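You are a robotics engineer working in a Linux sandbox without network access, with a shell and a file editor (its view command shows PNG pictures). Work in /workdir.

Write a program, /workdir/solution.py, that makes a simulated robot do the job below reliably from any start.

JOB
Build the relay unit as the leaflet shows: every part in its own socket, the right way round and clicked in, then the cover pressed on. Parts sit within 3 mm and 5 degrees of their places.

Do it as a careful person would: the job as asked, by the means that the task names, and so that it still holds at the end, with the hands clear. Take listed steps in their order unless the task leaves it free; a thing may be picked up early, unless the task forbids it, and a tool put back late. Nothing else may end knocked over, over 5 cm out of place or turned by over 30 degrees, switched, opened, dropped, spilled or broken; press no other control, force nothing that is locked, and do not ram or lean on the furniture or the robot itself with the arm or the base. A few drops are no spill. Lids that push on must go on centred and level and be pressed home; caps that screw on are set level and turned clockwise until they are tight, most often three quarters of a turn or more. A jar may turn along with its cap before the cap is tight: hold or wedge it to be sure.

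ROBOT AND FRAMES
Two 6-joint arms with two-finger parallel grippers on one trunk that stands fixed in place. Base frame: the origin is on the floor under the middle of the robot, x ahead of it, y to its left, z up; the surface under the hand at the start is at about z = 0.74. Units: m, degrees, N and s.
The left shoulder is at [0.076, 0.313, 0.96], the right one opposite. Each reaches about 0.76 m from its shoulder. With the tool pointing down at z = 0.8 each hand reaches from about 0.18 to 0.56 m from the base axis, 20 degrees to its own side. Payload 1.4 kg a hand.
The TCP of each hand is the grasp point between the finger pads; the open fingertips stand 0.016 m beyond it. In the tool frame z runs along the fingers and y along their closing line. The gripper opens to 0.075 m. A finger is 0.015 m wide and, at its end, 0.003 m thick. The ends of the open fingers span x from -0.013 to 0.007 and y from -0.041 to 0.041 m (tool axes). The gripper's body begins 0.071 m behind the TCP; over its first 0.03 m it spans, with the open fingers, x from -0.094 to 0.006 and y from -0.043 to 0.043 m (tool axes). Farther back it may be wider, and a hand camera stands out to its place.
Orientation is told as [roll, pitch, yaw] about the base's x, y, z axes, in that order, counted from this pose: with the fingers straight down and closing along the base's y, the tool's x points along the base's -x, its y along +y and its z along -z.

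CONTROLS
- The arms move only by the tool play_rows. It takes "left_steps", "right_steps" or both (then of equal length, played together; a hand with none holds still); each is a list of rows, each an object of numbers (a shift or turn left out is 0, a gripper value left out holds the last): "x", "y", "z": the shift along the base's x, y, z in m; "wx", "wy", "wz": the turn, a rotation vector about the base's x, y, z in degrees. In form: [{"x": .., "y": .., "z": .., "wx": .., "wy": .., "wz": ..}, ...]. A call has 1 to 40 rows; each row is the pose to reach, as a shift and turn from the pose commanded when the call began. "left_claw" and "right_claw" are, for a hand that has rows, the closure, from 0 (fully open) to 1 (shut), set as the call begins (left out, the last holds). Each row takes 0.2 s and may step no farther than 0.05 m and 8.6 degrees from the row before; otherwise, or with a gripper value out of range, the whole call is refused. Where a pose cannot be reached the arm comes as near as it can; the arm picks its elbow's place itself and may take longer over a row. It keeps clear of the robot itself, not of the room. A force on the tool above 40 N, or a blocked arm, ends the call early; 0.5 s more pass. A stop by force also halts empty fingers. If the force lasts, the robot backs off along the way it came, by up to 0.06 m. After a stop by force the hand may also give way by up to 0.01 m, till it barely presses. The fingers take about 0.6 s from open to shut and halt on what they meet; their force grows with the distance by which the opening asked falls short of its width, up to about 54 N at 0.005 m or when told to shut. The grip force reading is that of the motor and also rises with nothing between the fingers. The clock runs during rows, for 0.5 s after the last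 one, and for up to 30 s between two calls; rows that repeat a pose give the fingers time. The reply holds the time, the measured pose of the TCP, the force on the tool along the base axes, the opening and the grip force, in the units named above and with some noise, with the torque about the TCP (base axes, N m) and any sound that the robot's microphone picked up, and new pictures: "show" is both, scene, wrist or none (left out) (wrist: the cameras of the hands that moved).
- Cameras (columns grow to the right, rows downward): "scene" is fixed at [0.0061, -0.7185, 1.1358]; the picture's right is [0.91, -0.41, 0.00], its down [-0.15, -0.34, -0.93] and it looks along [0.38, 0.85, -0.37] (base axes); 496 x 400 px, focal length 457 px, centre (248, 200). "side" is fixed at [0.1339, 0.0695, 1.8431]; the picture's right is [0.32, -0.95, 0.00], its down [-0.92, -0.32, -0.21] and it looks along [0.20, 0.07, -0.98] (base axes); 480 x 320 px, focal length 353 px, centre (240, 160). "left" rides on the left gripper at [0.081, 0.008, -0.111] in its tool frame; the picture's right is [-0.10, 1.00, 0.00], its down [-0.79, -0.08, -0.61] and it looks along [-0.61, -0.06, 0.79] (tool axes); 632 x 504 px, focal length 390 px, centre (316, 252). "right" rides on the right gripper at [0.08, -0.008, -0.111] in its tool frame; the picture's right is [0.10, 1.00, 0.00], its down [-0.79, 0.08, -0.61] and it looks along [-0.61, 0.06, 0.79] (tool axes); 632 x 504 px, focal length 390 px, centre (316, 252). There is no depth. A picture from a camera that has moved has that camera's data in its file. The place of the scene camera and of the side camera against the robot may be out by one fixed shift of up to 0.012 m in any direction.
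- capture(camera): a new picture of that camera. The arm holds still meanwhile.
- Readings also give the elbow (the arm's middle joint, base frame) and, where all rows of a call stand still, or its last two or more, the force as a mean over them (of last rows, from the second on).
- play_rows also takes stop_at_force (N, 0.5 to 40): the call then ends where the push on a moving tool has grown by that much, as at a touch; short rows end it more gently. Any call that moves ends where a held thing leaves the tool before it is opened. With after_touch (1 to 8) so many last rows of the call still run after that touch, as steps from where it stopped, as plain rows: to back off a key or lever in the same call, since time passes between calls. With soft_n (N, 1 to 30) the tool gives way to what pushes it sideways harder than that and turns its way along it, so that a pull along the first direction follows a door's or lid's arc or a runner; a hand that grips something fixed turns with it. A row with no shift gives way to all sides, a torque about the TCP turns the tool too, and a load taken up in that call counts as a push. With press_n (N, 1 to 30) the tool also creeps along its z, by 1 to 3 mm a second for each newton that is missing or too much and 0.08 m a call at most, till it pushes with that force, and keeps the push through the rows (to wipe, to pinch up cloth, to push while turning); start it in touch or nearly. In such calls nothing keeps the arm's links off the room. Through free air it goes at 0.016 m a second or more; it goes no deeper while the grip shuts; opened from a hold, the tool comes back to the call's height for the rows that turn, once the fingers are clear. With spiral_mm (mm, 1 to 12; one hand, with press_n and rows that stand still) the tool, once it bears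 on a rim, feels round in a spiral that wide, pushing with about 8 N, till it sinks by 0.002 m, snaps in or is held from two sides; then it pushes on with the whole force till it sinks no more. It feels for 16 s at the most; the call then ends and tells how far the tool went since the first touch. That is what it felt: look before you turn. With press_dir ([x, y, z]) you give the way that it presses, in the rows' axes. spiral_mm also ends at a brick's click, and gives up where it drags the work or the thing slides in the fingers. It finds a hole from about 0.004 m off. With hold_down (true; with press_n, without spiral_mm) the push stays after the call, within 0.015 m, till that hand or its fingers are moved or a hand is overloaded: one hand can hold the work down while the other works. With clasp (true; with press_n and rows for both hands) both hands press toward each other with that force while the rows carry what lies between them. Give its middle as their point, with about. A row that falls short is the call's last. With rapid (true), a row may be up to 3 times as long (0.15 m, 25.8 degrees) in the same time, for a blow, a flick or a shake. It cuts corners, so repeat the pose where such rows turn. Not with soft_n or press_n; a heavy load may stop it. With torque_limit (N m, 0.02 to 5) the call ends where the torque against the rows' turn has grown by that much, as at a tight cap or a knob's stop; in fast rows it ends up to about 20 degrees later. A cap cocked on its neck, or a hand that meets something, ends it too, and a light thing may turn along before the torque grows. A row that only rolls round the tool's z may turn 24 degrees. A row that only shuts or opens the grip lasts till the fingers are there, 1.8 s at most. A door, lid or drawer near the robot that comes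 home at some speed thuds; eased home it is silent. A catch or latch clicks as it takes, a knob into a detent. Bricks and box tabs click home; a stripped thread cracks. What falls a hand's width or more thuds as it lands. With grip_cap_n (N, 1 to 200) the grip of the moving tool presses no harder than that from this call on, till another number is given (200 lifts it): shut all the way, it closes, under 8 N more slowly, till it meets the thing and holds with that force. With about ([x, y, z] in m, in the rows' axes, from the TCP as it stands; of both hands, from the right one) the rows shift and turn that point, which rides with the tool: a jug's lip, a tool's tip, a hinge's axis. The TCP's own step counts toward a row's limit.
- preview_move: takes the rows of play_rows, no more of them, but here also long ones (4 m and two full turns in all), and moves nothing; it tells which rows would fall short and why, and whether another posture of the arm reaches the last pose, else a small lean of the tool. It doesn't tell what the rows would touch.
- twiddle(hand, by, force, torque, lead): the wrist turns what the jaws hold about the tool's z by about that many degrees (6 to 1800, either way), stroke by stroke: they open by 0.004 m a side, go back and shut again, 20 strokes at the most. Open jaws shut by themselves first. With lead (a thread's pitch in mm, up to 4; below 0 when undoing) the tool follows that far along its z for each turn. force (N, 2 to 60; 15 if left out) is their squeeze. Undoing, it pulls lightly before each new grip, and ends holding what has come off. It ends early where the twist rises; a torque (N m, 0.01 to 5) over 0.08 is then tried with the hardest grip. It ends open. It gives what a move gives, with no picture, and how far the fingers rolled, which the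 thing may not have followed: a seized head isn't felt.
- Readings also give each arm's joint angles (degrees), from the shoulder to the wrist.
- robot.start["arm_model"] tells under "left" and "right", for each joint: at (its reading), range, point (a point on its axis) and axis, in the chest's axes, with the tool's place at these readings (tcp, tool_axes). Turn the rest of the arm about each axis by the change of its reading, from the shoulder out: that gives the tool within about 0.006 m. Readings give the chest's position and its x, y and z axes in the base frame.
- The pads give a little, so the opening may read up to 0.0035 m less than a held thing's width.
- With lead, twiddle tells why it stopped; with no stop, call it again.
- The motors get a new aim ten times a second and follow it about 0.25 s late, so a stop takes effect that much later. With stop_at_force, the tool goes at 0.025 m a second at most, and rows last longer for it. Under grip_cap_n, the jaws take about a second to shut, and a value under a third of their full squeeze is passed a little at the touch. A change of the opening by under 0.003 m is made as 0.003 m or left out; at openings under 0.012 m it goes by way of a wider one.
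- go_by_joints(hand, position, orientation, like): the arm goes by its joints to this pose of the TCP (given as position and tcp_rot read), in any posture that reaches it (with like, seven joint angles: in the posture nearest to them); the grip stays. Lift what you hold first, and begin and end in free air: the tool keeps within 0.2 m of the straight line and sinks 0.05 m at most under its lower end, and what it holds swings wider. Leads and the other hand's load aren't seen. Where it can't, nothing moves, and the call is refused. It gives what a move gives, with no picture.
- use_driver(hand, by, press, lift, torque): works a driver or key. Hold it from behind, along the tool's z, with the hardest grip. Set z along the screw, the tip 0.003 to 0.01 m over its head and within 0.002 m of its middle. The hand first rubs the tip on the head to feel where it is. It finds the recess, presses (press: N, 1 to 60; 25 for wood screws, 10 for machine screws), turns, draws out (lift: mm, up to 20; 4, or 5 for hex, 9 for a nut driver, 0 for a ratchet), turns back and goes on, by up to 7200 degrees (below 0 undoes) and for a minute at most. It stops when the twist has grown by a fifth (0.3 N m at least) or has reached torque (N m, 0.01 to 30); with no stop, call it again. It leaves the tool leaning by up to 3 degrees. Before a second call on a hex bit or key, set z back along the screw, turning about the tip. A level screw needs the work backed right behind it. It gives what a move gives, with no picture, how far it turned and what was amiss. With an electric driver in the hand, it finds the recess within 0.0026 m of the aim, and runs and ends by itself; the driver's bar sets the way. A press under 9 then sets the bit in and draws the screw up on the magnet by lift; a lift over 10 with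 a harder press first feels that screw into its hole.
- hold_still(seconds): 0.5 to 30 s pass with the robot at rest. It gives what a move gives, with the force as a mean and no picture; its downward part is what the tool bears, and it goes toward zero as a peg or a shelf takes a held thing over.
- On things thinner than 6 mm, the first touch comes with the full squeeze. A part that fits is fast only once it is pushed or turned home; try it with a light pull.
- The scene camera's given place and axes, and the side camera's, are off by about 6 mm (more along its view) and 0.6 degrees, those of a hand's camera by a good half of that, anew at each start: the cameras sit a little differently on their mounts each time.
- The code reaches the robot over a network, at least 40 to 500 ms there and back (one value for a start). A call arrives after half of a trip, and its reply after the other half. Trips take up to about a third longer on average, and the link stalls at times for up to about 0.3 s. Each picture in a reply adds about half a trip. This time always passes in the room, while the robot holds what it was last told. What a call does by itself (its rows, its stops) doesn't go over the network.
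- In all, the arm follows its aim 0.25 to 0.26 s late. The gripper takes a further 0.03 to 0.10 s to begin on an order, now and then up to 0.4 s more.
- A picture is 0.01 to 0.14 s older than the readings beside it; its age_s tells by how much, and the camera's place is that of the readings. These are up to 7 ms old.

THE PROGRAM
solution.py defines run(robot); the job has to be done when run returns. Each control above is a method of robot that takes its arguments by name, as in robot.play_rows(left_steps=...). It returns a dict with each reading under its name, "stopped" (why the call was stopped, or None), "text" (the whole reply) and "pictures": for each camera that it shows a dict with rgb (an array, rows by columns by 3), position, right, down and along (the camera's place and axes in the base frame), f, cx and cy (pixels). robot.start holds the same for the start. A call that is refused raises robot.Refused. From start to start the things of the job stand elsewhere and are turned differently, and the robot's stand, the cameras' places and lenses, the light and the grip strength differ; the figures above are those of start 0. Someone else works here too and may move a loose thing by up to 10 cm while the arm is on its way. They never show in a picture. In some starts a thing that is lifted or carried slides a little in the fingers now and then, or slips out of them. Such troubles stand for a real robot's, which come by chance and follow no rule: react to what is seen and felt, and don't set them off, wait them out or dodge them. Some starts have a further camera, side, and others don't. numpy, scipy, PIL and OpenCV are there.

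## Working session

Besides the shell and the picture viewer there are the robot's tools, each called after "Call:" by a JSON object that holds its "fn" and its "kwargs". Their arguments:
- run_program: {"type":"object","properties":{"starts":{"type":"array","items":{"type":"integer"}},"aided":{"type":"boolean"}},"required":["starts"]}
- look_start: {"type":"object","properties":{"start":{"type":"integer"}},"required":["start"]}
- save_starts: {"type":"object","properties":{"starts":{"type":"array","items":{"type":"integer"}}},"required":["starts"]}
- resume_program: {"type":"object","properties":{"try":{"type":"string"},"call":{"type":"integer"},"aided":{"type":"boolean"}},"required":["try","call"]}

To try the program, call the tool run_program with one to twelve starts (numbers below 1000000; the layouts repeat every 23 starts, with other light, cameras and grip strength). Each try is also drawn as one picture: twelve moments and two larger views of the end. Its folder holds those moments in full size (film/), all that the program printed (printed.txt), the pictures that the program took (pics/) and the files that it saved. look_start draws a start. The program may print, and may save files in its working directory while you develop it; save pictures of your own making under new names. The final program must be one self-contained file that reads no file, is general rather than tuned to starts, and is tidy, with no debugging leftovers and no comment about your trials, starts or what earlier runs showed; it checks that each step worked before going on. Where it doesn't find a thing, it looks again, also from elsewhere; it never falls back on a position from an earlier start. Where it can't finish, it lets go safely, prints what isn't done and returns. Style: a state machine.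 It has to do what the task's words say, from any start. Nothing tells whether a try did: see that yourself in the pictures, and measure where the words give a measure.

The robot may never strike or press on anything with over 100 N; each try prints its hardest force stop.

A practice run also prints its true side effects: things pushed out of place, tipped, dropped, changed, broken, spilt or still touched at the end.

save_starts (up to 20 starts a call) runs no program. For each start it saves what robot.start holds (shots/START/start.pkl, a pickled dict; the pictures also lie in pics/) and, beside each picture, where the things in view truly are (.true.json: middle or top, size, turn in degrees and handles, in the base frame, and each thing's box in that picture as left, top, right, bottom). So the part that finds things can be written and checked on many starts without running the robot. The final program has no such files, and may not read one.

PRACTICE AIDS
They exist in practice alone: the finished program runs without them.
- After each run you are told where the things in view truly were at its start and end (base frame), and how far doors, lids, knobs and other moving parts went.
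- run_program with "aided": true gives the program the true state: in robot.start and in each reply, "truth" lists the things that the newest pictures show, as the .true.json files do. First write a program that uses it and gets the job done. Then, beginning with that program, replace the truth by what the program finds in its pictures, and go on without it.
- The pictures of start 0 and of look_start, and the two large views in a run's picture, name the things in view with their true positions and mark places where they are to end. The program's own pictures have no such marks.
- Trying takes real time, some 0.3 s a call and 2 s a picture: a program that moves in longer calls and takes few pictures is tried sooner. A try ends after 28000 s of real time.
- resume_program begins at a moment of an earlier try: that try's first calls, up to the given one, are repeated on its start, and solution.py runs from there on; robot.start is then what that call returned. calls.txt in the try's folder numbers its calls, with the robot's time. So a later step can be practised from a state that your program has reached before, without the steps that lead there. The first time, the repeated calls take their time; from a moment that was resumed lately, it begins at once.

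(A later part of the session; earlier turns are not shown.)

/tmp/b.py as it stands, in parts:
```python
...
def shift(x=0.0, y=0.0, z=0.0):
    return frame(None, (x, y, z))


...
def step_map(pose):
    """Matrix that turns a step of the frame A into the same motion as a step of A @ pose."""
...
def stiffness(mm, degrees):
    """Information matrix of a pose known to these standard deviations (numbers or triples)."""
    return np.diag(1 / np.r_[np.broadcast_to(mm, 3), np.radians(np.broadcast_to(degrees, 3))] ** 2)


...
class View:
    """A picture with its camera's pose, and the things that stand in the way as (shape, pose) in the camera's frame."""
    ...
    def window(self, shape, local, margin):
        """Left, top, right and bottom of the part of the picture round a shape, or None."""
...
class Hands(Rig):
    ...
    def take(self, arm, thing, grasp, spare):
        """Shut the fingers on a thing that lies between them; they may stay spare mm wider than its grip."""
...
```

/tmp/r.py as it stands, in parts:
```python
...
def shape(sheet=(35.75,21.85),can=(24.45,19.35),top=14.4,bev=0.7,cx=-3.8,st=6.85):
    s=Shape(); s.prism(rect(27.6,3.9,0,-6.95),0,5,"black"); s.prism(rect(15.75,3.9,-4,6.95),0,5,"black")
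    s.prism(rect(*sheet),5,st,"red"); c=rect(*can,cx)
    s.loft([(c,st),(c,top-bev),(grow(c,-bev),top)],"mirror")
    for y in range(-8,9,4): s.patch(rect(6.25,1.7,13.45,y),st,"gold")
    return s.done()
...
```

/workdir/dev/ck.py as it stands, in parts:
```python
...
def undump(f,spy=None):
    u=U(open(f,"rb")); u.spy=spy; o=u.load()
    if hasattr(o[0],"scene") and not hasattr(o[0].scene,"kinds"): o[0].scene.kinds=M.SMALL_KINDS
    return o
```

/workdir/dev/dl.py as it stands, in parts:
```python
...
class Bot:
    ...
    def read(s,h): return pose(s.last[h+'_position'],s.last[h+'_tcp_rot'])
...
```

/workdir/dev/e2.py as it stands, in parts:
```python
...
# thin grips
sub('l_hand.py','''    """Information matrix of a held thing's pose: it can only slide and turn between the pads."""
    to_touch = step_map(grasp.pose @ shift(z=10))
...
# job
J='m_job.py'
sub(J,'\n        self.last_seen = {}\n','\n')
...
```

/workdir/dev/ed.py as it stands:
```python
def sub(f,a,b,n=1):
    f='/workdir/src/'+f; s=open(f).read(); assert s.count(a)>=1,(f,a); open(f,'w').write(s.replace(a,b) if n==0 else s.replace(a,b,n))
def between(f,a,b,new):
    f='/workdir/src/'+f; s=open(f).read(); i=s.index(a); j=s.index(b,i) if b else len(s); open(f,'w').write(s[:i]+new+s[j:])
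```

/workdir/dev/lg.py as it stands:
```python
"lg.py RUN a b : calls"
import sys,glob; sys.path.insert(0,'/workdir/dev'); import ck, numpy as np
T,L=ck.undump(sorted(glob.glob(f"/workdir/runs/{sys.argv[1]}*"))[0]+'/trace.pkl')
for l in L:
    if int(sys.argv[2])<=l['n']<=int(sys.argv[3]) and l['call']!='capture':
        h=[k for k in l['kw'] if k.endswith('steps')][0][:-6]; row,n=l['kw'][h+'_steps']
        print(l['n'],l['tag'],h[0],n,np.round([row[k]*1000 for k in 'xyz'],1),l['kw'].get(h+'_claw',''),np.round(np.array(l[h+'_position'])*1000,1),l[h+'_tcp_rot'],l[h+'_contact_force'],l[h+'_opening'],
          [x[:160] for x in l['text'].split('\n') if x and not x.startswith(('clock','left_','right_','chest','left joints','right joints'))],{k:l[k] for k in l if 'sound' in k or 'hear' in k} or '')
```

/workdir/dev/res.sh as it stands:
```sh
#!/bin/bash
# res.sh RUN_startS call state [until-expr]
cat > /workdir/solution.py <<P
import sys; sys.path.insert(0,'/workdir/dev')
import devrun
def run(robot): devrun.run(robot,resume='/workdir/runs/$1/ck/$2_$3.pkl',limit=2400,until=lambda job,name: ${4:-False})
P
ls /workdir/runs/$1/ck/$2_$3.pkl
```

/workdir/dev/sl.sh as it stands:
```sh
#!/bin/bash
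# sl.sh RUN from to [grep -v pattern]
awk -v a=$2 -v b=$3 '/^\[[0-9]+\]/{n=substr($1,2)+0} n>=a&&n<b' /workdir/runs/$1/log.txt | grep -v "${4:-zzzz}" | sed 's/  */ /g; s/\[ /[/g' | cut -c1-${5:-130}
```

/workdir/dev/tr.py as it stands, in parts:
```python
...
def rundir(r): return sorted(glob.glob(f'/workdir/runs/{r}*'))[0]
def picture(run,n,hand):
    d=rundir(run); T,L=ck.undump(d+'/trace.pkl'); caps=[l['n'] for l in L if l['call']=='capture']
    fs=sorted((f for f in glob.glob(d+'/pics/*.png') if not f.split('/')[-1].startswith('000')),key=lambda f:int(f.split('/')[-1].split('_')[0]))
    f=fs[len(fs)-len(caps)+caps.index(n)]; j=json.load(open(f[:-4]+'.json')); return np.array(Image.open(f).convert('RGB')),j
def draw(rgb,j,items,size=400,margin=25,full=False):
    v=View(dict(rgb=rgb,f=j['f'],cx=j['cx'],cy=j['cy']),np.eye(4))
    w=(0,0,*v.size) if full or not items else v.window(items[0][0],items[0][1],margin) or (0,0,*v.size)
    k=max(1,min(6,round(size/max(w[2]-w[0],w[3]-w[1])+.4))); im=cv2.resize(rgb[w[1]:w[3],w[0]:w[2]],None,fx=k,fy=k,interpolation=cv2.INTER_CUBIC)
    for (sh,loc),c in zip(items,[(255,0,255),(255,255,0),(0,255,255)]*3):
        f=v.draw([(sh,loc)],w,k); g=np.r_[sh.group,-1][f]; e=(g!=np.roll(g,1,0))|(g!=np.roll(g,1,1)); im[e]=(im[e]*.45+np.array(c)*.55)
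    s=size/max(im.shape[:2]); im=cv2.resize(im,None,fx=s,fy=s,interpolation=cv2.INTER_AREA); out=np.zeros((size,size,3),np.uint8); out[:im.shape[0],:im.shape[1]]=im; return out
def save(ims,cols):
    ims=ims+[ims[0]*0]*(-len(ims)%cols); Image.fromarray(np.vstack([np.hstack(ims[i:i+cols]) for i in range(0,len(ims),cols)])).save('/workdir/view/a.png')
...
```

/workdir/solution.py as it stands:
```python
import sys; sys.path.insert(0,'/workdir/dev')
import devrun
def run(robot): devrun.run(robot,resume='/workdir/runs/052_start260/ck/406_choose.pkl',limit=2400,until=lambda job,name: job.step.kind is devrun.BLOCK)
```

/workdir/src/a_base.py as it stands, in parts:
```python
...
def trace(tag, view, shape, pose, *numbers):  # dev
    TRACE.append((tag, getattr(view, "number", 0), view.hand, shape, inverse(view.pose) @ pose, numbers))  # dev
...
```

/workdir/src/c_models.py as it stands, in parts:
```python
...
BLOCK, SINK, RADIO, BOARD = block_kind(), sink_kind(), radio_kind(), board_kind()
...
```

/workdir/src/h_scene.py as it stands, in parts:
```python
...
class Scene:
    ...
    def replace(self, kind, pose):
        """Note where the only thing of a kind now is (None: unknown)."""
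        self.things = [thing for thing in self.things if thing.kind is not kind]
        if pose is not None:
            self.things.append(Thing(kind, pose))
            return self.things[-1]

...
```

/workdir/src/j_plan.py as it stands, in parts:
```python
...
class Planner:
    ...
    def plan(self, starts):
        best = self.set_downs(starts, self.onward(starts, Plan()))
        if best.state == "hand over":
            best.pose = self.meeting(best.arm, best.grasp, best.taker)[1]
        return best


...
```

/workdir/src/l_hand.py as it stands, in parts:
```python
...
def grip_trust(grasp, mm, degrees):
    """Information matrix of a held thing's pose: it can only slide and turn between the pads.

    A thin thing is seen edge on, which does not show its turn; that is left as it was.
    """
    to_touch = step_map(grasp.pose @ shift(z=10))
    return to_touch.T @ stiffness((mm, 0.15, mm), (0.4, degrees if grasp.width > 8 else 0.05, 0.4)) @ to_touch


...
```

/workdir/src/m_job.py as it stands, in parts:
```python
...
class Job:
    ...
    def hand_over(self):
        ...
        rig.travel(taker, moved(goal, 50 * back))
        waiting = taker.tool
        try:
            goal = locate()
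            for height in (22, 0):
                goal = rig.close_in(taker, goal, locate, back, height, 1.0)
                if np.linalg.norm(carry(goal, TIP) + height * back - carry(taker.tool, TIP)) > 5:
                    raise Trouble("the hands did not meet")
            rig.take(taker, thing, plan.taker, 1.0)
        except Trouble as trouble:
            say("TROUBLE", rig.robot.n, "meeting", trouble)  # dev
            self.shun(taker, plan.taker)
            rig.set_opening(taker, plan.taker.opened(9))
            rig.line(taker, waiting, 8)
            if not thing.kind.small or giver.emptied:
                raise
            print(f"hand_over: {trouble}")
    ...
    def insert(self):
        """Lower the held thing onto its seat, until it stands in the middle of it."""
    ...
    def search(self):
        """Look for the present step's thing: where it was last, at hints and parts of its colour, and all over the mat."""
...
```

```bash
cd /workdir/dev; cat > /tmp/e.py <<'EOF'
from ed import *
sub('m_job.py','rig.take(taker, thing, plan.taker, 1.0)','rig.take(taker, thing, plan.taker, 0.2)')
EOF
PYTHONPATH=. python /tmp/e.py; cd ..; for r in 052_start244 052_start248; do echo == $r; awk '/^\[/{p=($0 ~ /heat sink/)} p' runs/$r/log.txt | grep -vE "thing |meet|close in|lifted" | cut -c1-150 | head -75; done
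```

```text
== 052_start244
[1013] 2042s choose heat sink
[1013] 2042s inspect heat sink
    first 283.56 0.88 [-0. -0.  1.] [319.9 144.3 750.8]
[1015] 2049s pick heat sink
    plan left insert 0.88 tilt 0.66 grasp 0.20 32.00 0.00
    down [-0.6 -0.2  0.6] 0.00
    gripped 31.00 of 32.00 off [ 0.5 -0.2 -0.5  0.1  0.4 -0.1]
[1027] 2061s hold heat sink
    held 0.82 [ 0.5 -0.1 -0.3  0.2  1.5 -0.4]
    plan left insert 0.61 0.44
[1028] 2064s insert heat sink
    held 0.83 [ 0.6 -0.  -0.5 -0.1 -1.4  0.5]
    held 0.76 [ 1.1  0.   0.2  0.  -5.2 -0.1]
    held 0.83 [ 0.5  0.  -0.1  0.2 -1.9 -0. ]
    held 0.84 [ 0.1  0.  -0.1  0.  -0.1  0. ]
    held 0.84 [-0.1 -0.   0.1 -0.1  0.7  0.1]
    lowered [ 0.2  0.4  2.3 -0.4  0.   0.2] 0.45 [ 2.  -1.3  1.9] 0
[1038] 2074s push heat sink
    held 0.82 [-0.4 -0.  -0.   0.   1.9  0. ]
    leant [  -0.3   -0.1    1.1   -0.3    3.6 -179.6] [-0.6  0.6  8.9]
    pushed 17 [ 1.9 -0.2 16. ] 0
    pushed 23 [ 0.2 -0.5 22.5] 0
    pushed 29 [ 1.8  0.2 29. ] 0
[1045] 2080s hold heat sink
    held 0.84 [ 0.5  0.   0.   0.1 -2.7 -0.1]
    plan left insert 0.62 0.45
[1046] 2082s insert heat sink
    held 0.83 [-0.3 -0.   0.1 -0.1  1.3  0.1]
    held 0.85 [ 0.1  0.  -0.1  0.  -0.7 -0.1]
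    held 0.84 [ 0.2  0.  -0.   0.  -0.4  0. ]
    held 0.83 [ 0.1  0.  -0.1  0.  -0.  -0. ]
    held 0.83 [ 0.1  0.  -0.  -0.  -0.3 -0. ]
    held 0.83 [-0.1 -0.   0.  -0.   0.4 -0.1]
    lowered [-0.1 -1.   2.9 -0.3  0.   0. ] 1.06 [0.  1.  1.8] 0
    held 0.84 [ 0.1  0.  -0.1  0.  -0.6  0. ]
    held 0.84 [ 0.1  0.   0.   0.  -0.3 -0. ]
    held 0.84 [-0.1 -0.   0.2 -0.1  0.1  0. ]
    lowered [0.3 0.5 2.3 0.4 0.  0.2] 0.58 [ 0.2 -0.6  3.4] 0
[1064] 2103s push heat sink
    held 0.82 [-0.4 -0.   0.   0.   1.7  0.1]
    leant [  -0.3   -0.3    0.9    0.1    2.  -179.7] [ 0.3 -0.6  8.3]
    pushed 17 [-0.3  0.6 17.3] 0
    pushed 23 [ 1.1  0.1 23.5] 0
    pushed 29 [ 0.5 -0.5 29.7] 0
TROUBLE 1070 push the heat sink did not go in
[1070] 2109s recover heat sink
[1072] 2111s hold heat sink
    held 0.81 [-0.2 -0.   0.4  0.  -0.5  0.2]
    plan left insert 3.60 0.45
[1073] 2114s insert heat sink
    held 0.80 [-0.1  0.  -0.1  0.   1.1 -0.2]
    held 0.81 [ 0.7  0.  -0.1  0.1 -2.8 -0.1]
    held 0.82 [-0.1  0.  -0.1  0.   0.3  0.1]
    held 0.83 [-0.1 -0.  -0.  -0.   0.3 -0. ]
    held 0.83 [ 0.1  0.   0.  -0.  -0.1 -0.1]
    lowered [ 0.5  0.5  2.9  0.2  0.2 -0.1] 0.53 [-1.8  1.9  2.7] 0
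[1083] 2125s push heat sink
    held 0.84 [-0.1  0.   0.1 -0.   0.1 -0. ]
    leant [ -0.5  -0.5   2.9  -0.1  -0.1 179.8] [ 1.  -1.5 10.3]
[1087] 2129s hold heat sink
    held 0.83 [-0.3 -0.   0.1  0.   1.1  0.1]
    plan left insert 3.60 0.45
[1088] 2131s insert heat sink
    held 0.80 [-0.3 -0.   0.2 -0.   1.3  0.2]
    held 0.82 [ 0.4  0.  -0.   0.  -2.2 -0.1]
    held 0.83 [ 0.1 -0.   0.  -0.  -0.3  0. ]
    held 0.83 [ 0.1  0.  -0.   0.  -0.2 -0. ]
    held 0.83 [-0.1 -0.  -0.1 -0.   1.  -0.1]
    lowered [-0.1 -0.3  2.5 -0.7  0.2 -0.1] 0.34 [-0.2 -0.6  2.5] 0
[1098] 2140s push heat sink
    held 0.82 [-0.4 -0.  -0.1 -0.   2.   0. ]
    leant [  -0.1    1.3    1.1   -0.     4.3 -179.8] [-0.8  1.7  9.2]
    pushed 17 [-0.1  1.7 17.8] 0
    pushed 23 [ 1.2 -0.3 23.2] 0
    pushed 29 [-1.   1.1 28.1] 0
== 052_start248
[799] 1767s choose heat sink
[799] 1794s inspect heat sink
    tray rest 0.74 328 [-1.6  0.6  1. ] 0.45
[802] 1812s choose heat sink
[802] 1832s inspect heat sink
    first 328.00 0.91 [-0. -0.  1.] [312.  -71.8 750.8]
[805] 1847s pick heat sink
    plan right insert 0.84 tilt 1.27 grasp 0.20 32.00 0.00
    down [-0.1 -0.5 -0.8] 0.00
    gripped 31.00 of 32.00 off [ 0.2 -0.3  0.8  0.2  0.3  0. ]
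[815] 1861s hold heat sink
    held 0.86 [-0.2  0.1 -0.4  0.3  0.6  0.2]
    plan right insert 0.57 0.41
[816] 1864s insert heat sink
    held 0.80 [ 1.3 -0.1 -0.1 -0.1 -5.3 -0.2]
    held 0.88 [ 0.4 -0.  -0.1 -0.1 -1.5 -0.2]
    held 0.89 [ 0.  -0.  -0.  -0.1 -0.2 -0. ]
    held 0.88 [ 0.1 -0.  -0.  -0.  -0.6  0. ]
    lowered [ 0.   0.6  2.2  0.7 -0.1  0.1] 0.63 [ 0.  -1.   3.2] 0
[824] 1873s push heat sink
    held 0.88 [-0.  -0.   0.1 -0.  -0.   0.1]
    leant [   0.    -0.8    0.8    0.2   -1.2 -179.9] [ 1.6 -0.4  9.5]
    pushed 17 [ 0.8 -0.4 16.8] 0
    pushed 23 [-0.5 -0.7 22.9] 0
    pushed 29 [ 1.1  0.5 27.5] 0
[831] 1880s hold heat sink
    held 0.89 [ 0.5  0.   0.1  0.1 -3.   0. ]
    plan right insert 0.88 0.41
[832] 1883s insert heat sink
    held 0.86 [-0.1  0.   0.1 -0.1  0.1 -0.1]
    held 0.88 [-0.1 -0.   0.1  0.1  0.   0.1]
    held 0.88 [-0.2  0.   0.1 -0.   0.9  0. ]
    held 0.88 [-0.   0.  -0.   0.   0.6 -0.1]
    held 0.87 [-0.1 -0.  -0.  -0.1  0.1  0.1]
    held 0.87 [-0.1  0.   0.  -0.   0.7 -0. ]
    held 0.86 [ 0.1 -0.  -0.   0.  -0.3 -0. ]
    lowered [ 0.6 -0.3  2.6 -0.1 -0.2 -0.1] 0.60 [-2.  -1.1  3.2] 0
[846] 1906s push heat sink
    held 0.87 [ 0.  -0.   0.1 -0.  -0.2  0. ]
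    leant [  0.   -1.    0.9   0.4   0.8 179.6] [1.1 1.  8.7]
    pushed 17 [ 0.6 -1.  17.7] 0
    pushed 23 [ 0.9  0.2 23.4] 0
    pushed 29 [ 0.1  1.1 28.5] 0
TROUBLE 852 push the heat sink did not go in
[852] 1913s recover heat sink
[854] 1915s hold heat sink
    held 0.86 [ 0.1  0.   0.1  0.1 -1.1  0.1]
    plan right insert 3.86 0.44
[855] 1917s insert heat sink
    held 0.85 [ 0.  -0.  -0.   0.  -0.2  0.1]
    held 0.88 [-0.1  0.  -0.  -0.   0.5 -0.1]
    held 0.89 [-0.1 -0.   0.  -0.1  0.5 -0.1]
    held 0.88 [-0. -0. -0. -0. -0.  0.]
    held 0.88 [ 0.1  0.  -0.  -0.  -0.3 -0.1]
    held 0.87 [-0.1 -0.   0.   0.1  0.7 -0. ]
    lowered [ 0.3 -0.9  3.2 -0.8 -0.4  0.1] 0.95 [-0.4 -0.3  5. ] 0
    held 0.88 [-0.   0.  -0.  -0.1 -0.2 -0. ]
    held 0.87 [-0.  -0.  -0.1  0.   0.6 -0. ]
    lowered [-0.  -0.7  3.1 -0.9 -0.3  0.1] 0.73 [3.  2.4 3.4] 0
[871] 1936s push heat sink
    held 0.88 [-0.  -0.  -0.   0.   0.3 -0. ]
    leant [   0.1    0.8    3.1   -0.5    1.8 -179.9] [-1.8 -0.5  9.1]
[875] 1939s hold heat sink
    held 0.88 [ 0.3  0.  -0.  -0.  -1.8  0.1]
    plan right insert 3.84 0.44
[876] 1941s insert heat sink
    held 0.86 [ 0.1  0.  -0.   0.  -0.2 -0. ]
    held 0.88 [-0.1 -0.   0.  -0.   0.6  0.1]
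    held 0.87 [-0.1  0.   0.1 -0.   0.3 -0. ]
    held 0.87 [-0.  0. -0.  0. -0. -0.]
    held 0.87 [-0.  -0.   0.1  0.  -0.1  0. ]
    lowered [ 0.4 -0.4  2.6 -0.  -0.2  0.2] 0.49 [1.7 1.5 4. ] 0
[886] 1951s push heat sink
    held 0.88 [ 0.   0.   0.   0.   0.1 -0.1]
    leant [ -0.2   0.5   0.9   0.8  -0.2 179.8] [0.6 0.2 8.3]
```

```bash
cd /workdir; cat > /tmp/g.py <<'EOF'
import glob,re,collections,numpy as np
D=collections.defaultdict(collections.Counter); S=[]
for f in sorted(glob.glob('runs/05[02]*/log.txt')+glob.glob('runs/047*/log.txt')):
    txt=open(f).read()
    for m in re.finditer(r'\[(\d+)\] \d+s push (.*)\n((?:    .*\n)*)',txt):
        ps=re.findall(r'pushed (\d+) (\[.*?\]) (\d)',m.group(3)); k=m.group(2).split()[-1]
        le=re.search(r'leant (\[.*?\])',m.group(3))
        res=next((p[0] for p in ps if p[2]!='0'),'fail' if ps else 'none')
        D[k][res]+=1
        if k=='sink': S.append((f[5:17],m.group(1),res,le and re.sub(r'\s+',' ',le.group(1)),ps[-1][1] if ps else ''))
for k in D: print(k,dict(D[k]))
for s in S:
    if s[0][:3]=='052': print(*s)
EOF
python /tmp/g.py; grep -n "SINK\b" src/c_models.py; grep -n "def heat_sink\|def sink" -A14 src/c_models.py | cut -c1-170
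```

```text
board {'none': 42}
relay {'17': 134, '23': 10}
fuse {'17': 127, '23': 9, 'none': 4, '29': 1, 'fail': 6}
block {'17': 133, 'none': 4, 'fail': 2}
sink {'23': 3, '17': 31, 'fail': 9, 'none': 5}
module {'fail': 11, '17': 33, 'none': 2, '23': 1}
cover {'17': 11, '23': 21, '29': 2}
052_start231 766 17 [ 0.6 0.2 0.8 0.4 -0.1 179.7] [-0.5  0.3 16.2]
052_start233 972 17 [ -0.2 0.3 0.7 0. -0.3 180. ] [-1.6  1.3 16.7]
052_start235 875 17 [ -0.3 0.8 0.7 0.8 0.3 179.8] [-1.   0.3 17.3]
052_start239 1343 17 [ 0.1 0.4 0.7 -0.5 0. 179.5] [-2.  -0.2 16.8]
052_start242 843 17 [0.4 0.3 0.9 0.1 0.3 0.3] [ 0.6  1.1 16.4]
052_start244 1038 fail [ -0.3 -0.1 1.1 -0.3 3.6 -179.6] [ 1.8  0.2 29. ]
052_start244 1064 fail [ -0.3 -0.3 0.9 0.1 2. -179.7] [ 0.5 -0.5 29.7]
052_start244 1083 none [ -0.5 -0.5 2.9 -0.1 -0.1 179.8] 
052_start244 1098 fail [ -0.1 1.3 1.1 -0. 4.3 -179.8] [-1.   1.1 28.1]
052_start244 1119 none [ -0.1 -0.2 3.2 -0.8 -0.2 -179.8] 
052_start244 1142 fail [ 0. 3.3 1.2 0.4 8.3 -179.6] [ 0.7  0.8 27.7]
052_start244 1181 17 [ 0.4 0.3 -0.3 0.4 0.3 -179.9] [ 0.5 -1.1 16.9]
052_start246 738 17 [ -0. 0.5 0.8 -0.5 -0.6 -179.9] [ 0.1 -0.2 17.5]
052_start248 824 fail [ 0. -0.8 0.8 0.2 -1.2 -179.9] [ 1.1  0.5 27.5]
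052_start248 846 fail [ 0. -1. 0.9 0.4 0.8 179.6] [ 0.1  1.1 28.5]
052_start248 871 none [ 0.1 0.8 3.1 -0.5 1.8 -179.9] 
052_start248 886 fail [ -0.2 0.5 0.9 0.8 -0.2 179.8] [-1.3  0.5 27.3]
052_start248 905 none [ -0.2 0.6 3.2 -0.4 1. -180. ] 
052_start248 926 fail [ -0.3 2.2 0.8 -0.2 0.3 179.9] [ 0.3  0.2 27.9]
052_start248 966 17 [-0.1 0.4 0.6 -0.6 0.4 0.2] [ 1.3 -0.4 17.9]
052_start250 1022 23 [ 0.8 0.2 0.1 0.1 0.1 179.9] [-0.6  0.9 22.7]
052_start251 804 17 [-0. 1.1 0.7 -0.1 0.7 -0. ] [-0.1  0.2 16.6]
052_start252 1015 none [ 0.5 -0. 9.2 0.5 -1.8 0.2] 
052_start252 1034 17 [ 1.5 -0.2 0.5 0.2 -0.1 -0. ] [ 0.8  0.7 16.5]
052_start260 1271 17 [ -0.1 0.4 0.8 0.3 -0.2 -180. ] [-0.5  0.4 17.4]
232:BLOCK, SINK, RADIO, BOARD = block_kind(), sink_kind(), radio_kind(), board_kind()
235:SMALL_KINDS = [*RELAYS.values(), *FUSES.values(), BLOCK, SINK, RADIO]
131:def sink_shape():
132-    shape = Shape()
133-    shape.prism(rect(31.7, 19.8), 4.15, 7.1, "fin")
134-    for x in (-11.5, 11.5):
135-        shape.prism(disc(2.2, x), 0, 4.15, "fin")
136-    for i in range(-4, 5):
137-        shape.prism(rect(1.53, 19.8, 3.8 * i), 7.1, 19.9, "fin")
138-        shape.paints[-6] = "shade" if i > -4 else "fin"
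139-        if i < 4:
140-            shape.paints[-4] = "shade"
141-            shape.patch(rect(2.27, 19.8, 3.8 * i + 1.9), 7.1, "shade")
142-    return shape.done()
143-
144-
145-def radio_shape():
--
202:def sink_kind():
203-    body = box(32, 20, 4, 20)
204-    return Kind("heat sink", sink_shape(), [body, box(27.2, 4.2, 0, 4)], [(0, body), (1, body)], "fin", range(1, 6), 4.1, 0.0, True)
205-
206-
207-def radio_kind():
208-    can, sheet, pins = box(25, 20, 6.9, 15, -3.9), box(36, 22, 5, 6.9), box(27.8, 17.9, 0, 5)
209-    grips = [(0, can), (1, can), (0, sheet), (1, sheet), (1, box(15.85, 17.9, 0, 5, -4))]
210-    return Kind("radio module", radio_shape(), [can, sheet, pins], grips, "red", (0, 1), 8.0, 2.0)
211-
212-
213-def board_kind():
214-    handle = box(27.9, 23.9, 0, 23.9)
215-    solids = [box(184, 114, -1.9, 0), handle, box(33, 12, 0, 5.3, 0, -41), box(33, 23, 0, 6.2, 0, 39)]
216-    for x in COLUMNS:
```

```bash
cd /workdir; cat dev/tt.py; python dev/tt.py 052_start244 1036 1046 sink | cut -c1-200;  python dev/tt.py 052_start244 1179 1190 sink| cut -c1-200; python dev/tt.py 052_start248 822 832 sink| cut -c1-200;  python dev/tt.py 052_start248 964 975 sink| cut -c1-200; python dev/lg.py 052_start248 824 831 | cut -c1-220; python dev/lg.py 052_start248 966 971 | cut -c1-220
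```

```text
"tt.py RUN a b name : truth of things along calls"
import sys,glob; sys.path.insert(0,'/workdir/dev'); import ck, numpy as np
T,L=ck.undump(sorted(glob.glob(f"/workdir/runs/{sys.argv[1]}*"))[0]+'/trace.pkl')
seen={}; n=0
for l in L:
    if int(sys.argv[2])<=l['n']<=int(sys.argv[3]) and l.get('truth'):
        for t in l['truth']:
            if any(s in t['name'] for s in sys.argv[4:]):
                d={k:v for k,v in t.items() if k in('centre','yaw','tilt')}
                key=np.r_[np.array(d['centre'])*1000,d.get('yaw',0),d.get('tilt',0)]
                old=seen.setdefault(t['name'],[]); many=sum(u['name']==t['name'] for u in l['truth'])>1 or 'block' in t['name'] or 'relay' in t['name']
                if all(np.abs(key-k).max()>1.5 for k in (old if many else old[-1:])) and n<70: print(l['n'],l['tag'],t['name'],*d.values()); old.append(key); n+=1
1036 insert heat sink [0.442, 0.049, 0.785] -90.0 10
1037 insert heat sink [0.442, 0.05, 0.778] -90.0 10
1041 push heat sink [0.441, 0.05, 0.776] -90.0 10
1045 push heat sink [0.44, 0.051, 0.791] -90.0 9
1179 insert heat sink [0.442, 0.05, 0.786] -90.0 1
1180 insert heat sink [0.442, 0.05, 0.776] -90.0 1
822 insert heat sink [0.392, -0.049, 0.787] -90.0 9
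823 insert heat sink [0.391, -0.049, 0.778] -90.0 10
827 push heat sink [0.391, -0.049, 0.775] -90.0 9
831 push heat sink [0.389, -0.051, 0.792] -90.0 8
964 insert heat sink [0.391, -0.049, 0.787] 90.0 1
965 insert heat sink [0.391, -0.049, 0.777] 90.0 2
969 push heat sink [0.391, -0.049, 0.775] 90.0 1
825 push r 4 [-11.3 -10.4 -18.6]  [385.6 -43.  790.6] [-0.7, -7.6, 0.6] [1.6, -0.4, 9.5] 0.031 ['stops so far: 1'] 
827 push r 4 [-11.5  -9.7 -21.1]  [384.8 -43.4 788.3] [-0.8, -7.4, 0.6] [0.8, -0.4, 16.8] 0.031 ['stops so far: 1'] 
828 push r 4 [ -9.1  -7.7 -15.6]  [384.3 -43.  787.3] [-0.9, -7.2, 0.6] [-0.5, -0.7, 22.9] 0.031 ['stops so far: 1'] 
829 push r 4 [ -8.9  -7.1 -13.9]  [382.1 -44.2 784.5] [-1.1, -6.6, 0.7] [1.1, 0.5, 27.5] 0.031 ['stops so far: 1'] 
830 push r 8 [36.9 33.4 64.8]  [385.5 -42.5 790.7] [-0.5, -7.2, 0.4] [0.0, -1.3, 3.6] 0.031 ['stops so far: 1'] 
831 push r 5 [ 3.4  1.4 28.3]  [383.9 -44.1 807.2] [-1.1, -6.7, 0.4] [-0.1, -0.6, -0.1] 0.031 ['stops so far: 1'] 
967 push l 5 [-13.7  16.5 -26.6]  [387.2 -46.  791.8] [-0.8, -12.4, 1.7] [-0.2, 0.4, 10.3] 0.031 ['stops so far: 1'] 
969 push l 5 [-13.4  15.7 -25.9]  [386.9 -45.  789.7] [-0.6, -12.2, 1.7] [1.3, -0.4, 17.9] 0.031 ['heard: snap', 'stops so far: 1'] {'heard': 'snap'}
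970 release l 7 [ 27.7 -29.8  51.7]  [387.7 -46.1 792.1] [-1.0, -12.3, 1.8] [-1.1, 1.2, 1.8] 0.031 ['stops so far: 1'] 
971 release l 1 [0. 0. 0.] 0.4933333333333333 [387.7 -46.1 792.1] [-1.0, -12.3, 1.8] [-1.1, 1.5, 1.7] 0.0382 ['stops so far: 1'] 
```

```bash
cd /workdir; python dev/lg.py 052_start248 809 823 | cut -c1-150; python dev/tt.py 052_start248 805 823 sink; cat dev/tr.py | head -40; python dev/tr.py 052_start248 815 817 819 821 z=3
```

```text
809 pick r 7 [  1.8  -1.6 -15.2]  [311.5 -67.4 781.6] [-2.1, -2.2, 38.2] [-0.1, -0.4, 1.4] 0.0461 ['stops so far: 1'] 
811 pick r 8 [-0.2 -0.1 -1.2]  [311.4 -67.8 780.6] [-1.8, 0.9, 38.8] [-0.3, -0.5, 1.7] 0.0461 ['stops so far: 1'] 
813 pick r 6 [ -0.2  -0.  -14.1]  [311.2 -68.2 765.6] [-2.1, 2.1, 38.3] [-1.0, -1.6, 0.7] 0.0461 ['stops so far: 1'] 
814 pick r 1 [0. 0. 0.] 1.0 [311.2 -68.1 765.4] [-2.1, 2.1, 38.2] [-2.0, -1.3, 1.9] 0.031 ['stops so far: 1'] 
815 pick r 6 [-0.2 -0.6 29.7]  [310.1 -70.  791.4] [-2.1, 2.4, 38.1] [0.0, -1.1, -1.2] 0.031 ['stops so far: 1'] 
817 insert r 7 [76.6 26.4 23.2]  [385.9 -42.9 818.6] [-0.7, -1.0, 0.4] [-2.5, -0.8, -0.4] 0.031 ['stops so far: 1'] 
819 insert r 8 [  0.9  -1.  -16.7]  [389.3 -43.5 803.3] [-0.4, -6.3, 0.0] [0.2, -0.4, 0.7] 0.031 ['stops so far: 1'] 
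821 insert r 8 [-2.7  0.8 -1.7]  [386.7 -42.6 801.6] [-0.6, -7.4, 0.1] [0.4, -0.8, 0.9] 0.031 ['stops so far: 1'] 
823 insert r 6 [ -0.6   0.1 -12.5]  [386.2 -42.8 792.9] [-0.5, -7.7, 0.5] [0.0, -1.0, 3.2] 0.031 ['stops so far: 1'] 
805 inspect heat sink [0.314, -0.072, 0.75] -52.0 0
815 pick heat sink [0.313, -0.074, 0.776] -52.0 0
817 insert heat sink [0.389, -0.048, 0.804] -90.0 3
819 insert heat sink [0.394, -0.05, 0.788] -90.0 8
821 insert heat sink [0.392, -0.049, 0.787] -90.0 9
823 insert heat sink [0.391, -0.049, 0.778] -90.0 10
"tr.py RUN n1 n2 ... [tag=..] [z=..] : overlays of traced fits at call numbers"
import sys,glob,json; sys.path.insert(0,'/workdir/dev'); import ck
from k_rig import *
from PIL import Image
def rundir(r): return sorted(glob.glob(f'/workdir/runs/{r}*'))[0]
def picture(run,n,hand):
    d=rundir(run); T,L=ck.undump(d+'/trace.pkl'); caps=[l['n'] for l in L if l['call']=='capture']
    fs=sorted((f for f in glob.glob(d+'/pics/*.png') if not f.split('/')[-1].startswith('000')),key=lambda f:int(f.split('/')[-1].split('_')[0]))
    f=fs[len(fs)-len(caps)+caps.index(n)]; j=json.load(open(f[:-4]+'.json')); return np.array(Image.open(f).convert('RGB')),j
def draw(rgb,j,items,size=400,margin=25,full=False):
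    v=View(dict(rgb=rgb,f=j['f'],cx=j['cx'],cy=j['cy']),np.eye(4))
    w=(0,0,*v.size) if full or not items else v.window(items[0][0],items[0][1],margin) or (0,0,*v.size)
    k=max(1,min(6,round(size/max(w[2]-w[0],w[3]-w[1])+.4))); im=cv2.resize(rgb[w[1]:w[3],w[0]:w[2]],None,fx=k,fy=k,interpolation=cv2.INTER_CUBIC)
    for (sh,loc),c in zip(items,[(255,0,255),(255,255,0),(0,255,255)]*3):
        f=v.draw([(sh,loc)],w,k); g=np.r_[sh.group,-1][f]; e=(g!=np.roll(g,1,0))|(g!=np.roll(g,1,1)); im[e]=(im[e]*.45+np.array(c)*.55)
    s=size/max(im.shape[:2]); im=cv2.resize(im,None,fx=s,fy=s,interpolation=cv2.INTER_AREA); out=np.zeros((size,size,3),np.uint8); out[:im.shape[0],:im.shape[1]]=im; return out
def save(ims,cols):
    ims=ims+[ims[0]*0]*(-len(ims)%cols); Image.fromarray(np.vstack([np.hstack(ims[i:i+cols]) for i in range(0,len(ims),cols)])).save('/workdir/view/a.png')
if __name__=='__main__':
    o=dict(a.split('=') for a in sys.argv[2:] if '=' in a); ns=[int(a) for a in sys.argv[2:] if '=' not in a]; run=sys.argv[1]
    T,L=ck.undump(rundir(run)+'/trace.pkl'); ims=[]; caps=[l['n'] for l in L if l['call']=='capture']
    for n in ns:
        n=max(c for c in caps if c<=n); it=[t for t in T if t[1]==n and o.get('tag','') in t[0]]; rgb,j=picture(run,n,None)
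        items=[(t[3],t[4]) for t in it]
        im=draw(rgb,j,items if 'raw' not in o else [],int(o.get('z',400)),int(o.get('m',25)),'full' in o); cv2.putText(im,f'{n} '+' '.join(f'{t[0]} {t[5][-1]:.2f}' for t in it),(3,14),0,.45,(255,0,0),1); ims.append(im)
    save(ims,int(o.get('c',min(3,len(ims)))))
```

```bash
cd /workdir; cat > /tmp/v.py <<'EOF'
import sys; sys.path.insert(0,'/workdir/dev')
from tr import *
run='052_start248'
T,L=ck.undump(rundir(run)+'/trace.pkl'); ims=[]
for raw in (0,1):
  for n in (816,818,822):
    it=[t for t in T if t[1]==n and t[0]=='held']; rgb,j=picture(run,n,None)
    v=View(dict(rgb=rgb,f=j['f'],cx=j['cx'],cy=j['cy']),np.eye(4))
    items=[(t[3],t[4]) for t in it]
    if raw:
        w=v.window(items[0][0],items[0][1],15); im=cv2.resize(rgb[w[1]:w[3],w[0]:w[2]],None,fx=4,fy=4,interpolation=cv2.INTER_CUBIC); s=480/max(im.shape[:2]); im=cv2.resize(im,None,fx=s,fy=s); o=np.zeros((480,480,3),np.uint8); o[:im.shape[0],:im.shape[1]]=im; ims.append(o)
    else: ims.append(draw(rgb,j,items,480,15))
save(ims,3)
EOF
python /tmp/v.py
```

```text
(no output)
```

View /workdir/view/a.png

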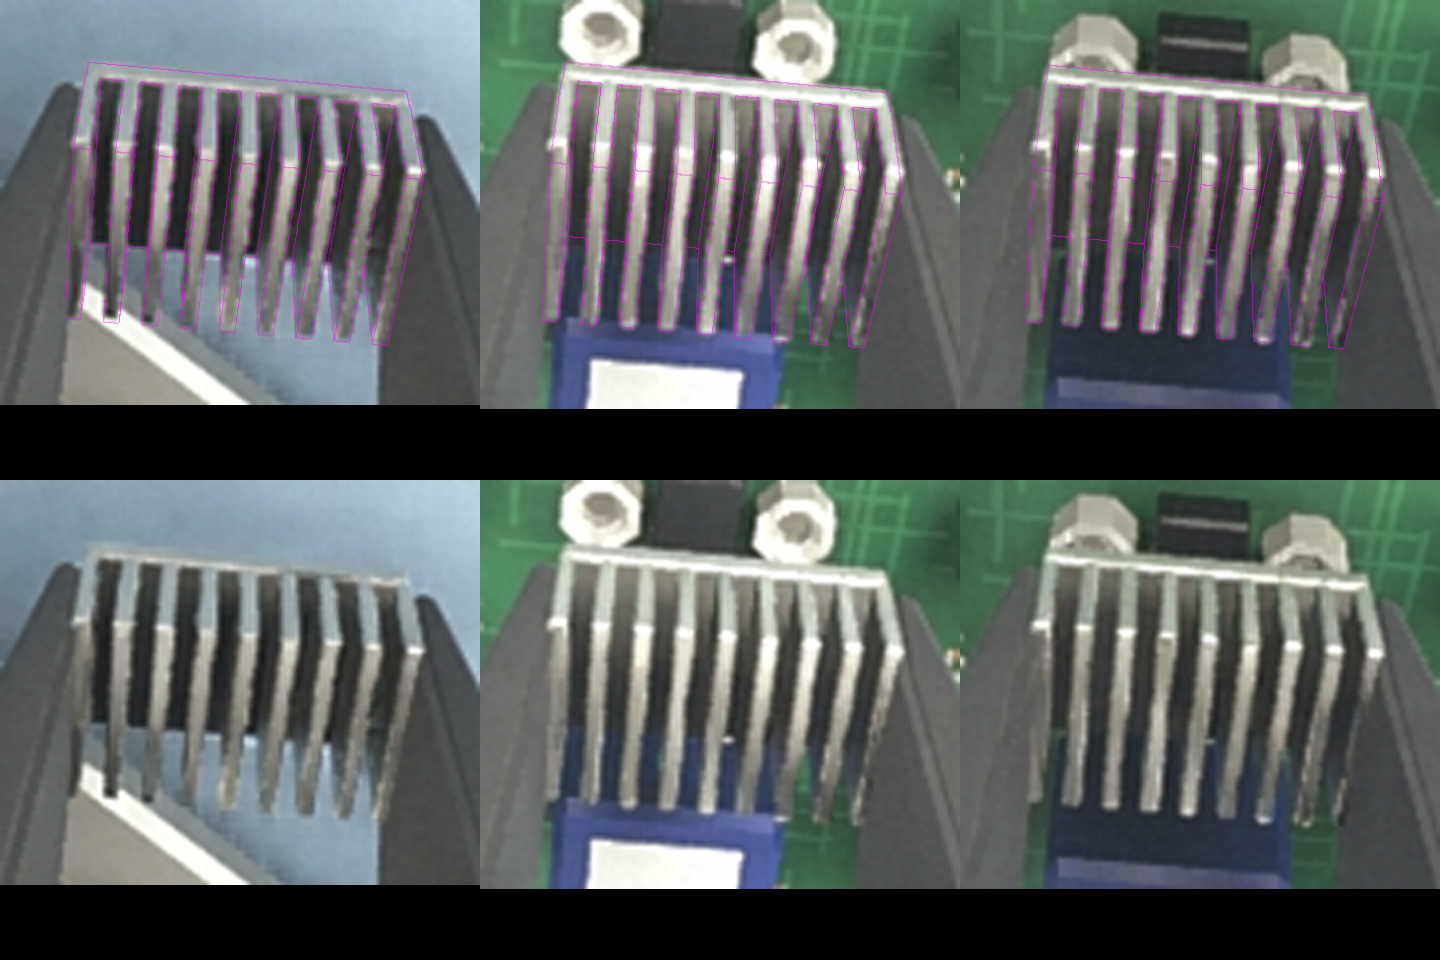

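```bash
cd /workdir; cat > /tmp/g.py <<'EOF'
import sys; sys.path.insert(0,'/workdir/dev'); import ck
import glob,re,collections,numpy as np
D=collections.defaultdict(list)
for f in sorted(glob.glob('runs/05[02]*/log.txt')):
    txt=open(f).read(); T,L=ck.undump(f.replace('log.txt','trace.pkl')); by={l['n']:l for l in L}
    for m in re.finditer(r'\[(\d+)\] \d+s push (.*)\n((?:    .*\n)*)',txt):
        ps=re.findall(r'pushed (\d+) (\[.*?\]) (\d)',m.group(3)); k=m.group(2).split()[-1]; n=int(m.group(1))
        res=next((p[0] for p in ps if p[2]!='0'),'fail' if ps else 'none')
        # truth of nearest thing of that kind to tool
        for j in range(n,n-4,-1):
            l=by.get(j)
            if l and l.get('truth'):
                c=[t for t in l['truth'] if k in t['name'] and 'holder' not in t['name'] and 'socket' not in t['name']]
                if c: break
        if not c or k in('board','cover'): continue
        t=max(c,key=lambda t:(0.7755<t['centre'][2]<0.80)*(t['centre'][2]))
        D[k].append((res,t.get('tilt',0),f[5:17],n))
for k in D:
    ok=[t for r,t,*_ in D[k] if r not in('fail','none')]
    print(k,'ok tilts',np.percentile(ok,[50,80,95,100]),'bad',[(r[0],t,f[-3:],n) for r,t,f,n in D[k] if r in('fail','none')])
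EOF
python /tmp/g.py
```

```text
relay ok tilts [1. 1. 1. 3.] bad []
fuse ok tilts [1.   1.   2.25 5.  ] bad [('f', 0, '241', 731), ('n', 0, '241', 814), ('n', 0, '243', 592), ('f', 0, '239', 691), ('f', 0, '239', 751), ('f', 6, '239', 860), ('f', 6, '239', 878), ('f', 6, '239', 901)]
block ok tilts [1. 2. 2. 3.] bad [('n', 1, '246', 653), ('f', 1, '248', 753)]
sink ok tilts [1. 1. 2. 2.] bad [('f', 10, '241', 1182), ('f', 10, '244', 1038), ('f', 10, '244', 1064), ('n', 10, '244', 1083), ('f', 10, '244', 1098), ('n', 10, '244', 1119), ('f', 11, '244', 1142), ('f', 10, '248', 824), ('f', 11, '248', 846), ('n', 12, '248', 871), ('f', 12, '248', 886), ('n', 11, '248', 905), ('f', 11, '248', 926), ('n', 12, '252', 1015)]
module ok tilts [1.   2.   2.85 6.  ] bad [('n', 1, '237', 1326), ('f', 1, '238', 929), ('f', 2, '244', 1219), ('f', 1, '244', 1239), ('f', 2, '248', 990), ('n', 2, '251', 832), ('f', 1, '260', 1364)]
```

```bash
cd /workdir/dev; cat > /tmp/e.py <<'EOF'
from ed import *
sub('l_hand.py','''    A thin thing is seen edge on, which does not show its turn; that is left as it was.
    """
    to_touch = step_map(grasp.pose @ shift(z=10))
    return to_touch.T @ stiffness((mm, 0.15, mm), (0.4, degrees if grasp.width > 8 else 0.05, 0.4)) @ to_touch''','''    A thin thing, seen edge on, and the heat sink's shiny fins do not show their turn; that is left as it was.
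    """
    to_touch, clear = step_map(grasp.pose @ shift(z=10)), grasp.width > 8 and grasp.kind is not SINK
    return to_touch.T @ stiffness((mm, 0.15, mm), (0.4, degrees if clear else 0.05, 0.4)) @ to_touch''')
EOF
PYTHONPATH=. python /tmp/e.py; cd ..; grep -n "pickle\|def undump\|def dump\|persistent" dev/ck.py | head; dev/sl.sh 052_start239 640 930 'held|thing|stroke|meet|close in|lifted|down' 150 | head -110
```

```text
3:import pickle,io,os,time,glob,numpy as np
17:class P(pickle.Pickler):
18:    def persistent_id(s,o):
25:class U(pickle.Unpickler):
26:    def persistent_load(s,i): return {'kind':lambda:KINDS[i[1]],'spy':lambda:s.spy,'palm':lambda:M.PALM,'shape':lambda:KINDS[i[1]].shape}[i[0]]()
27:def dump(o,f):
30:def undump(f,spy=None):
[649] 1504s hold blue fuse
 held 0.77 [0.4 -0. 0.4 -0.1 -3.3 0.2]
 plan right hand over 14.88 6.40
[650] 1507s hand_over blue fuse
 meet l False 151 0.74 [0.4 2.2 -2.4]
 meet r False 161 0.53 [-1.4 -1.6 -2.9]
 meet r True 97 0.80 [0. 0.1 -0.4]
 meet l True 80 0.84 [-0.4 0.2 -3.2]
 meet l False 151 0.80 [0.5 0.8 -4.6]
 meet r False 237 0.47 [-0.7 -1.9 -3.4]
 meet r True 98 0.81 [0. 0.1 -0.6]
 meet l True 83 0.88 [-0.5 -0. -1.1]
 close in 22 [0.7 2.9 -1.5] 3.21 0.61
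 meet l False 147 0.81 [-0.5 0.6 -4.4]
 meet r False 247 0.48 [-1. -2.3 -2.8]
 meet r True 97 0.80 [0. 0.1 -0.7]
 meet l True 80 0.88 [-0. 0. 0.2]
 close in 22 [-0.2 -0.4 0.6] 0.69 0.50
 meet l False 135 0.73 [0.2 -0.3 -2.8]
 meet r False 273 0.58 [-1.9 -3.2 -1.8]
 meet r True 88 0.71 [0. 0.1 -0.9]
 meet l True 84 0.83 [0. -0.1 2.9]
 close in 0 [0.4 -0.4 -1. ] 0.78 0.43
 gripped 17.40 of 18.80 off [-0.6 -0.5 -0.9 -0.3 -0.3 -0.2]
[668] 1527s hold blue fuse
 held 0.80 [2.7 -0.1 -1.8 0.1 -2.5 0.3]
 plan left insert 8.28 6.40
[669] 1530s insert blue fuse
 held 0.80 [-0.1 -0. -0.5 -0.2 1.8 0.3]
 thing unit 0.77 [0.2 -0. 2.8 -0.1 -0.4 0.2]
 held 0.70 [0.8 0.1 -0.8 0.1 -1.5 -0.3]
 thing unit 0.76 [0.1 -0.4 0. -0. 0. 0. ]
 close in 12.40 [-1.3 1.4 -1.8] 1.90 1.18
 held 0.80 [0.4 0.2 -0.1 -0.3 -1.7 -0. ]
 thing unit 0.74 [0.5 -0.2 -0.3 0. -0.1 -0.1]
 close in 12.40 [0.2 -0.3 1.1] 0.35 2.29
 held 0.69 [0.3 -0.1 1.3 0.4 0. -0.1]
 thing unit 0.73 [1.5 -0.9 0.2 -0. -0. -0.2]
 close in 12.40 [-2.2 -3.1 -2.9] 3.78 0.83
 held 0.73 [-0.6 -0. 0.4 -0.2 4.8 0.2]
 thing unit 0.73 [0.1 -0. 0.1 0.1 0.1 0.1]
 close in 12.40 [0.1 -0.9 -0.5] 0.93 4.51
 held 0.67 [-0.4 0.1 -0.2 0.1 2.4 -0.3]
 thing unit 0.74 [-2.3 1.2 -0. 0.1 -0.1 0.2]
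 close in 12.40 [0.9 3.9 0.3] 3.99 2.64
 held 0.63 [-0.5 0. 0.4 -0.1 -0.1 0.1]
 thing unit 0.75 [0.5 0.2 0.1 -0.2 0. -0. ]
 close in 12.40 [1.1 -0.6 0.4] 1.29 0.38
 held 0.73 [0.1 0.1 -0.9 -0.3 -6. 0. ]
 thing unit 0.75 [0.3 0.1 -0.6 0.1 0.1 0. ]
 lowered [0.1 -2.6 5.4 -6.1 -0.7 -0.1] 2.65 [-3.3 1.3 3.3] 0
 held 0.85 [0.4 -0.2 -0.1 0.2 -1.3 -0. ]
 thing unit 0.73 [1.6 -1.2 0.6 -0. -0. -0.2]
 close in 12.40 [-1. -3.2 1.6] 3.34 1.58
 held 0.81 [-0.1 0. -0.1 0. 0.9 -0.1]
 thing unit 0.73 [0.4 0.2 0.3 0.2 -0. 0. ]
 close in 12.40 [-0.6 0.2 -0.1] 0.63 0.89
 hidden 16 111
 thing unit 0.72 [-1.1 -0.4 -0.5 -0.1 -0. -0.1]
 lowered [1.2 1.9 0.5 0.4 0.2 0. ] 1.92 [-1.4 1.5 0.6] 0
[691] 1566s push blue fuse
 hidden 11 111
 thing unit 0.70 [-0.6 -1.5 -2.6 -0.5 0.1 -0.1]
 leant [1.3 1.9 0.3 0.4 0.3 -0. ] [0.4 -1.3 9.4]
 pushed 17 [-2.5 1.5 16.6] 0
 pushed 23 [-2.7 2.4 -0.3] 0
 pushed 29 [1.3 0. -0.6] 0
 lifted [-2.3 -0.4 -2.5]
[698] 1574s hold blue fuse
 held 0.79 [2.6 -0. -3.7 -0.3 0.7 0.4]
 plan left insert 12.19 6.09
[699] 1578s insert blue fuse
 held 0.79 [-0.3 0.2 0.1 0.3 1.3 -0.3]
 thing unit 0.78 [-0.5 2.8 3.3 0.3 -0. 0.5]
 held 0.81 [0.6 -0.1 -0.8 -0.2 -0.5 0.3]
 thing unit 0.77 [0.3 -0.3 -0.7 -0.1 -0. -0.1]
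 close in 12.40 [0.2 0.9 -8.3] 0.90 0.88
 held 0.72 [0.6 0. -0.7 0. -0.5 -0.1]
 thing unit 0.74 [0.9 -0.9 0.1 0.1 -0. -0.1]
 close in 12.40 [-2.8 -0.8 -0.9] 2.90 0.57
 held 0.84 [0.4 0.1 -0. 0. -1.4 -0.1]
 thing unit 0.75 [0.7 -0.2 0.1 0. 0.1 -0.1]
 close in 12.40 [-0. -1.9 1. ] 1.93 1.63
 held 0.83 [0.2 -0. -0.2 0.1 -0.2 -0. ]
 thing unit 0.73 [-0. 0.1 -0.2 0.1 0. 0.1]
 close in 12.40 [-0.2 0.4 -0.8] 0.42 0.36
 held 0.75 [0.1 0.1 -0. -0.2 -0.3 0. ]
 thing unit 0.73 [-1.6 1.2 0.3 0.1 -0.1 0.3]
 lowered [1.9 2. 5.8 0.2 -0.2 -0.2] 2.05 [7.7 -6. 1.5] 0
 held 0.71 [0.4 -0.1 1.3 -0. 2.6 0.2]
 thing unit 0.73 [0.2 -0.4 -0.2 -0.1 0.1 -0.1]
 close in 12.40 [-1.1 -0.2 -2.1] 1.16 2.87
 held 0.75 [-0.6 0. -1. 0.2 -2.6 -0.2]
 thing unit 0.75 [0.1 0.1 0.2 -0.1 -0. -0.1]
 close in 12.40 [1.9 0.7 1.9] 2.03 2.72
 held 0.85 [0.1 0. -0.1 -0. -0.1 -0.1]
 thing unit 0.74 [0.6 -0.5 -0. -0. -0. -0.1]
 close in 12.40 [-0.6 -1.9 0.8] 1.98 0.35
 held 0.84 [0.1 0. -0. 0. -0.1 -0. ]
 thing unit 0.73 [0.8 -0. 0.4 0.1 -0. -0. ]
 close in 12.40 [-1.3 -0.9 1.5] 1.60 0.21
 held 0.70 [-0.5 -0.1 -0.2 -0.1 2.8 0.2]
 thing unit 0.74 [-0.4 0. -0.4 -0.1 0.1 -0.1]
 close in 12.40 [-1.7 1.1 -3.6] 2.06 3.04
 held 0.80 [0.5 0. -0.1 0.1 -2.2 -0.1]
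 thing unit 0.75 [-1.2 0.6 -0.2 0.1 -0.1 0.2]
 close in 12.40 [2. 1.9 0.3] 2.80 2.27
 hidden 49 110
 thing unit 0.72 [-0.4 0.1 -0.2 0.1 0. 0.1]
 lowered [3.4 2.8 6. 0.7 -0.7 -0.2] 3.42 [0.7 -1.7 2.8] 0
```

```bash
cd /workdir; dev/res.sh 053_start260 554 pick "job.step.kind is devrun.BLOCK"
```

```text
/workdir/runs/053_start260/ck/554_pick.pkl
```

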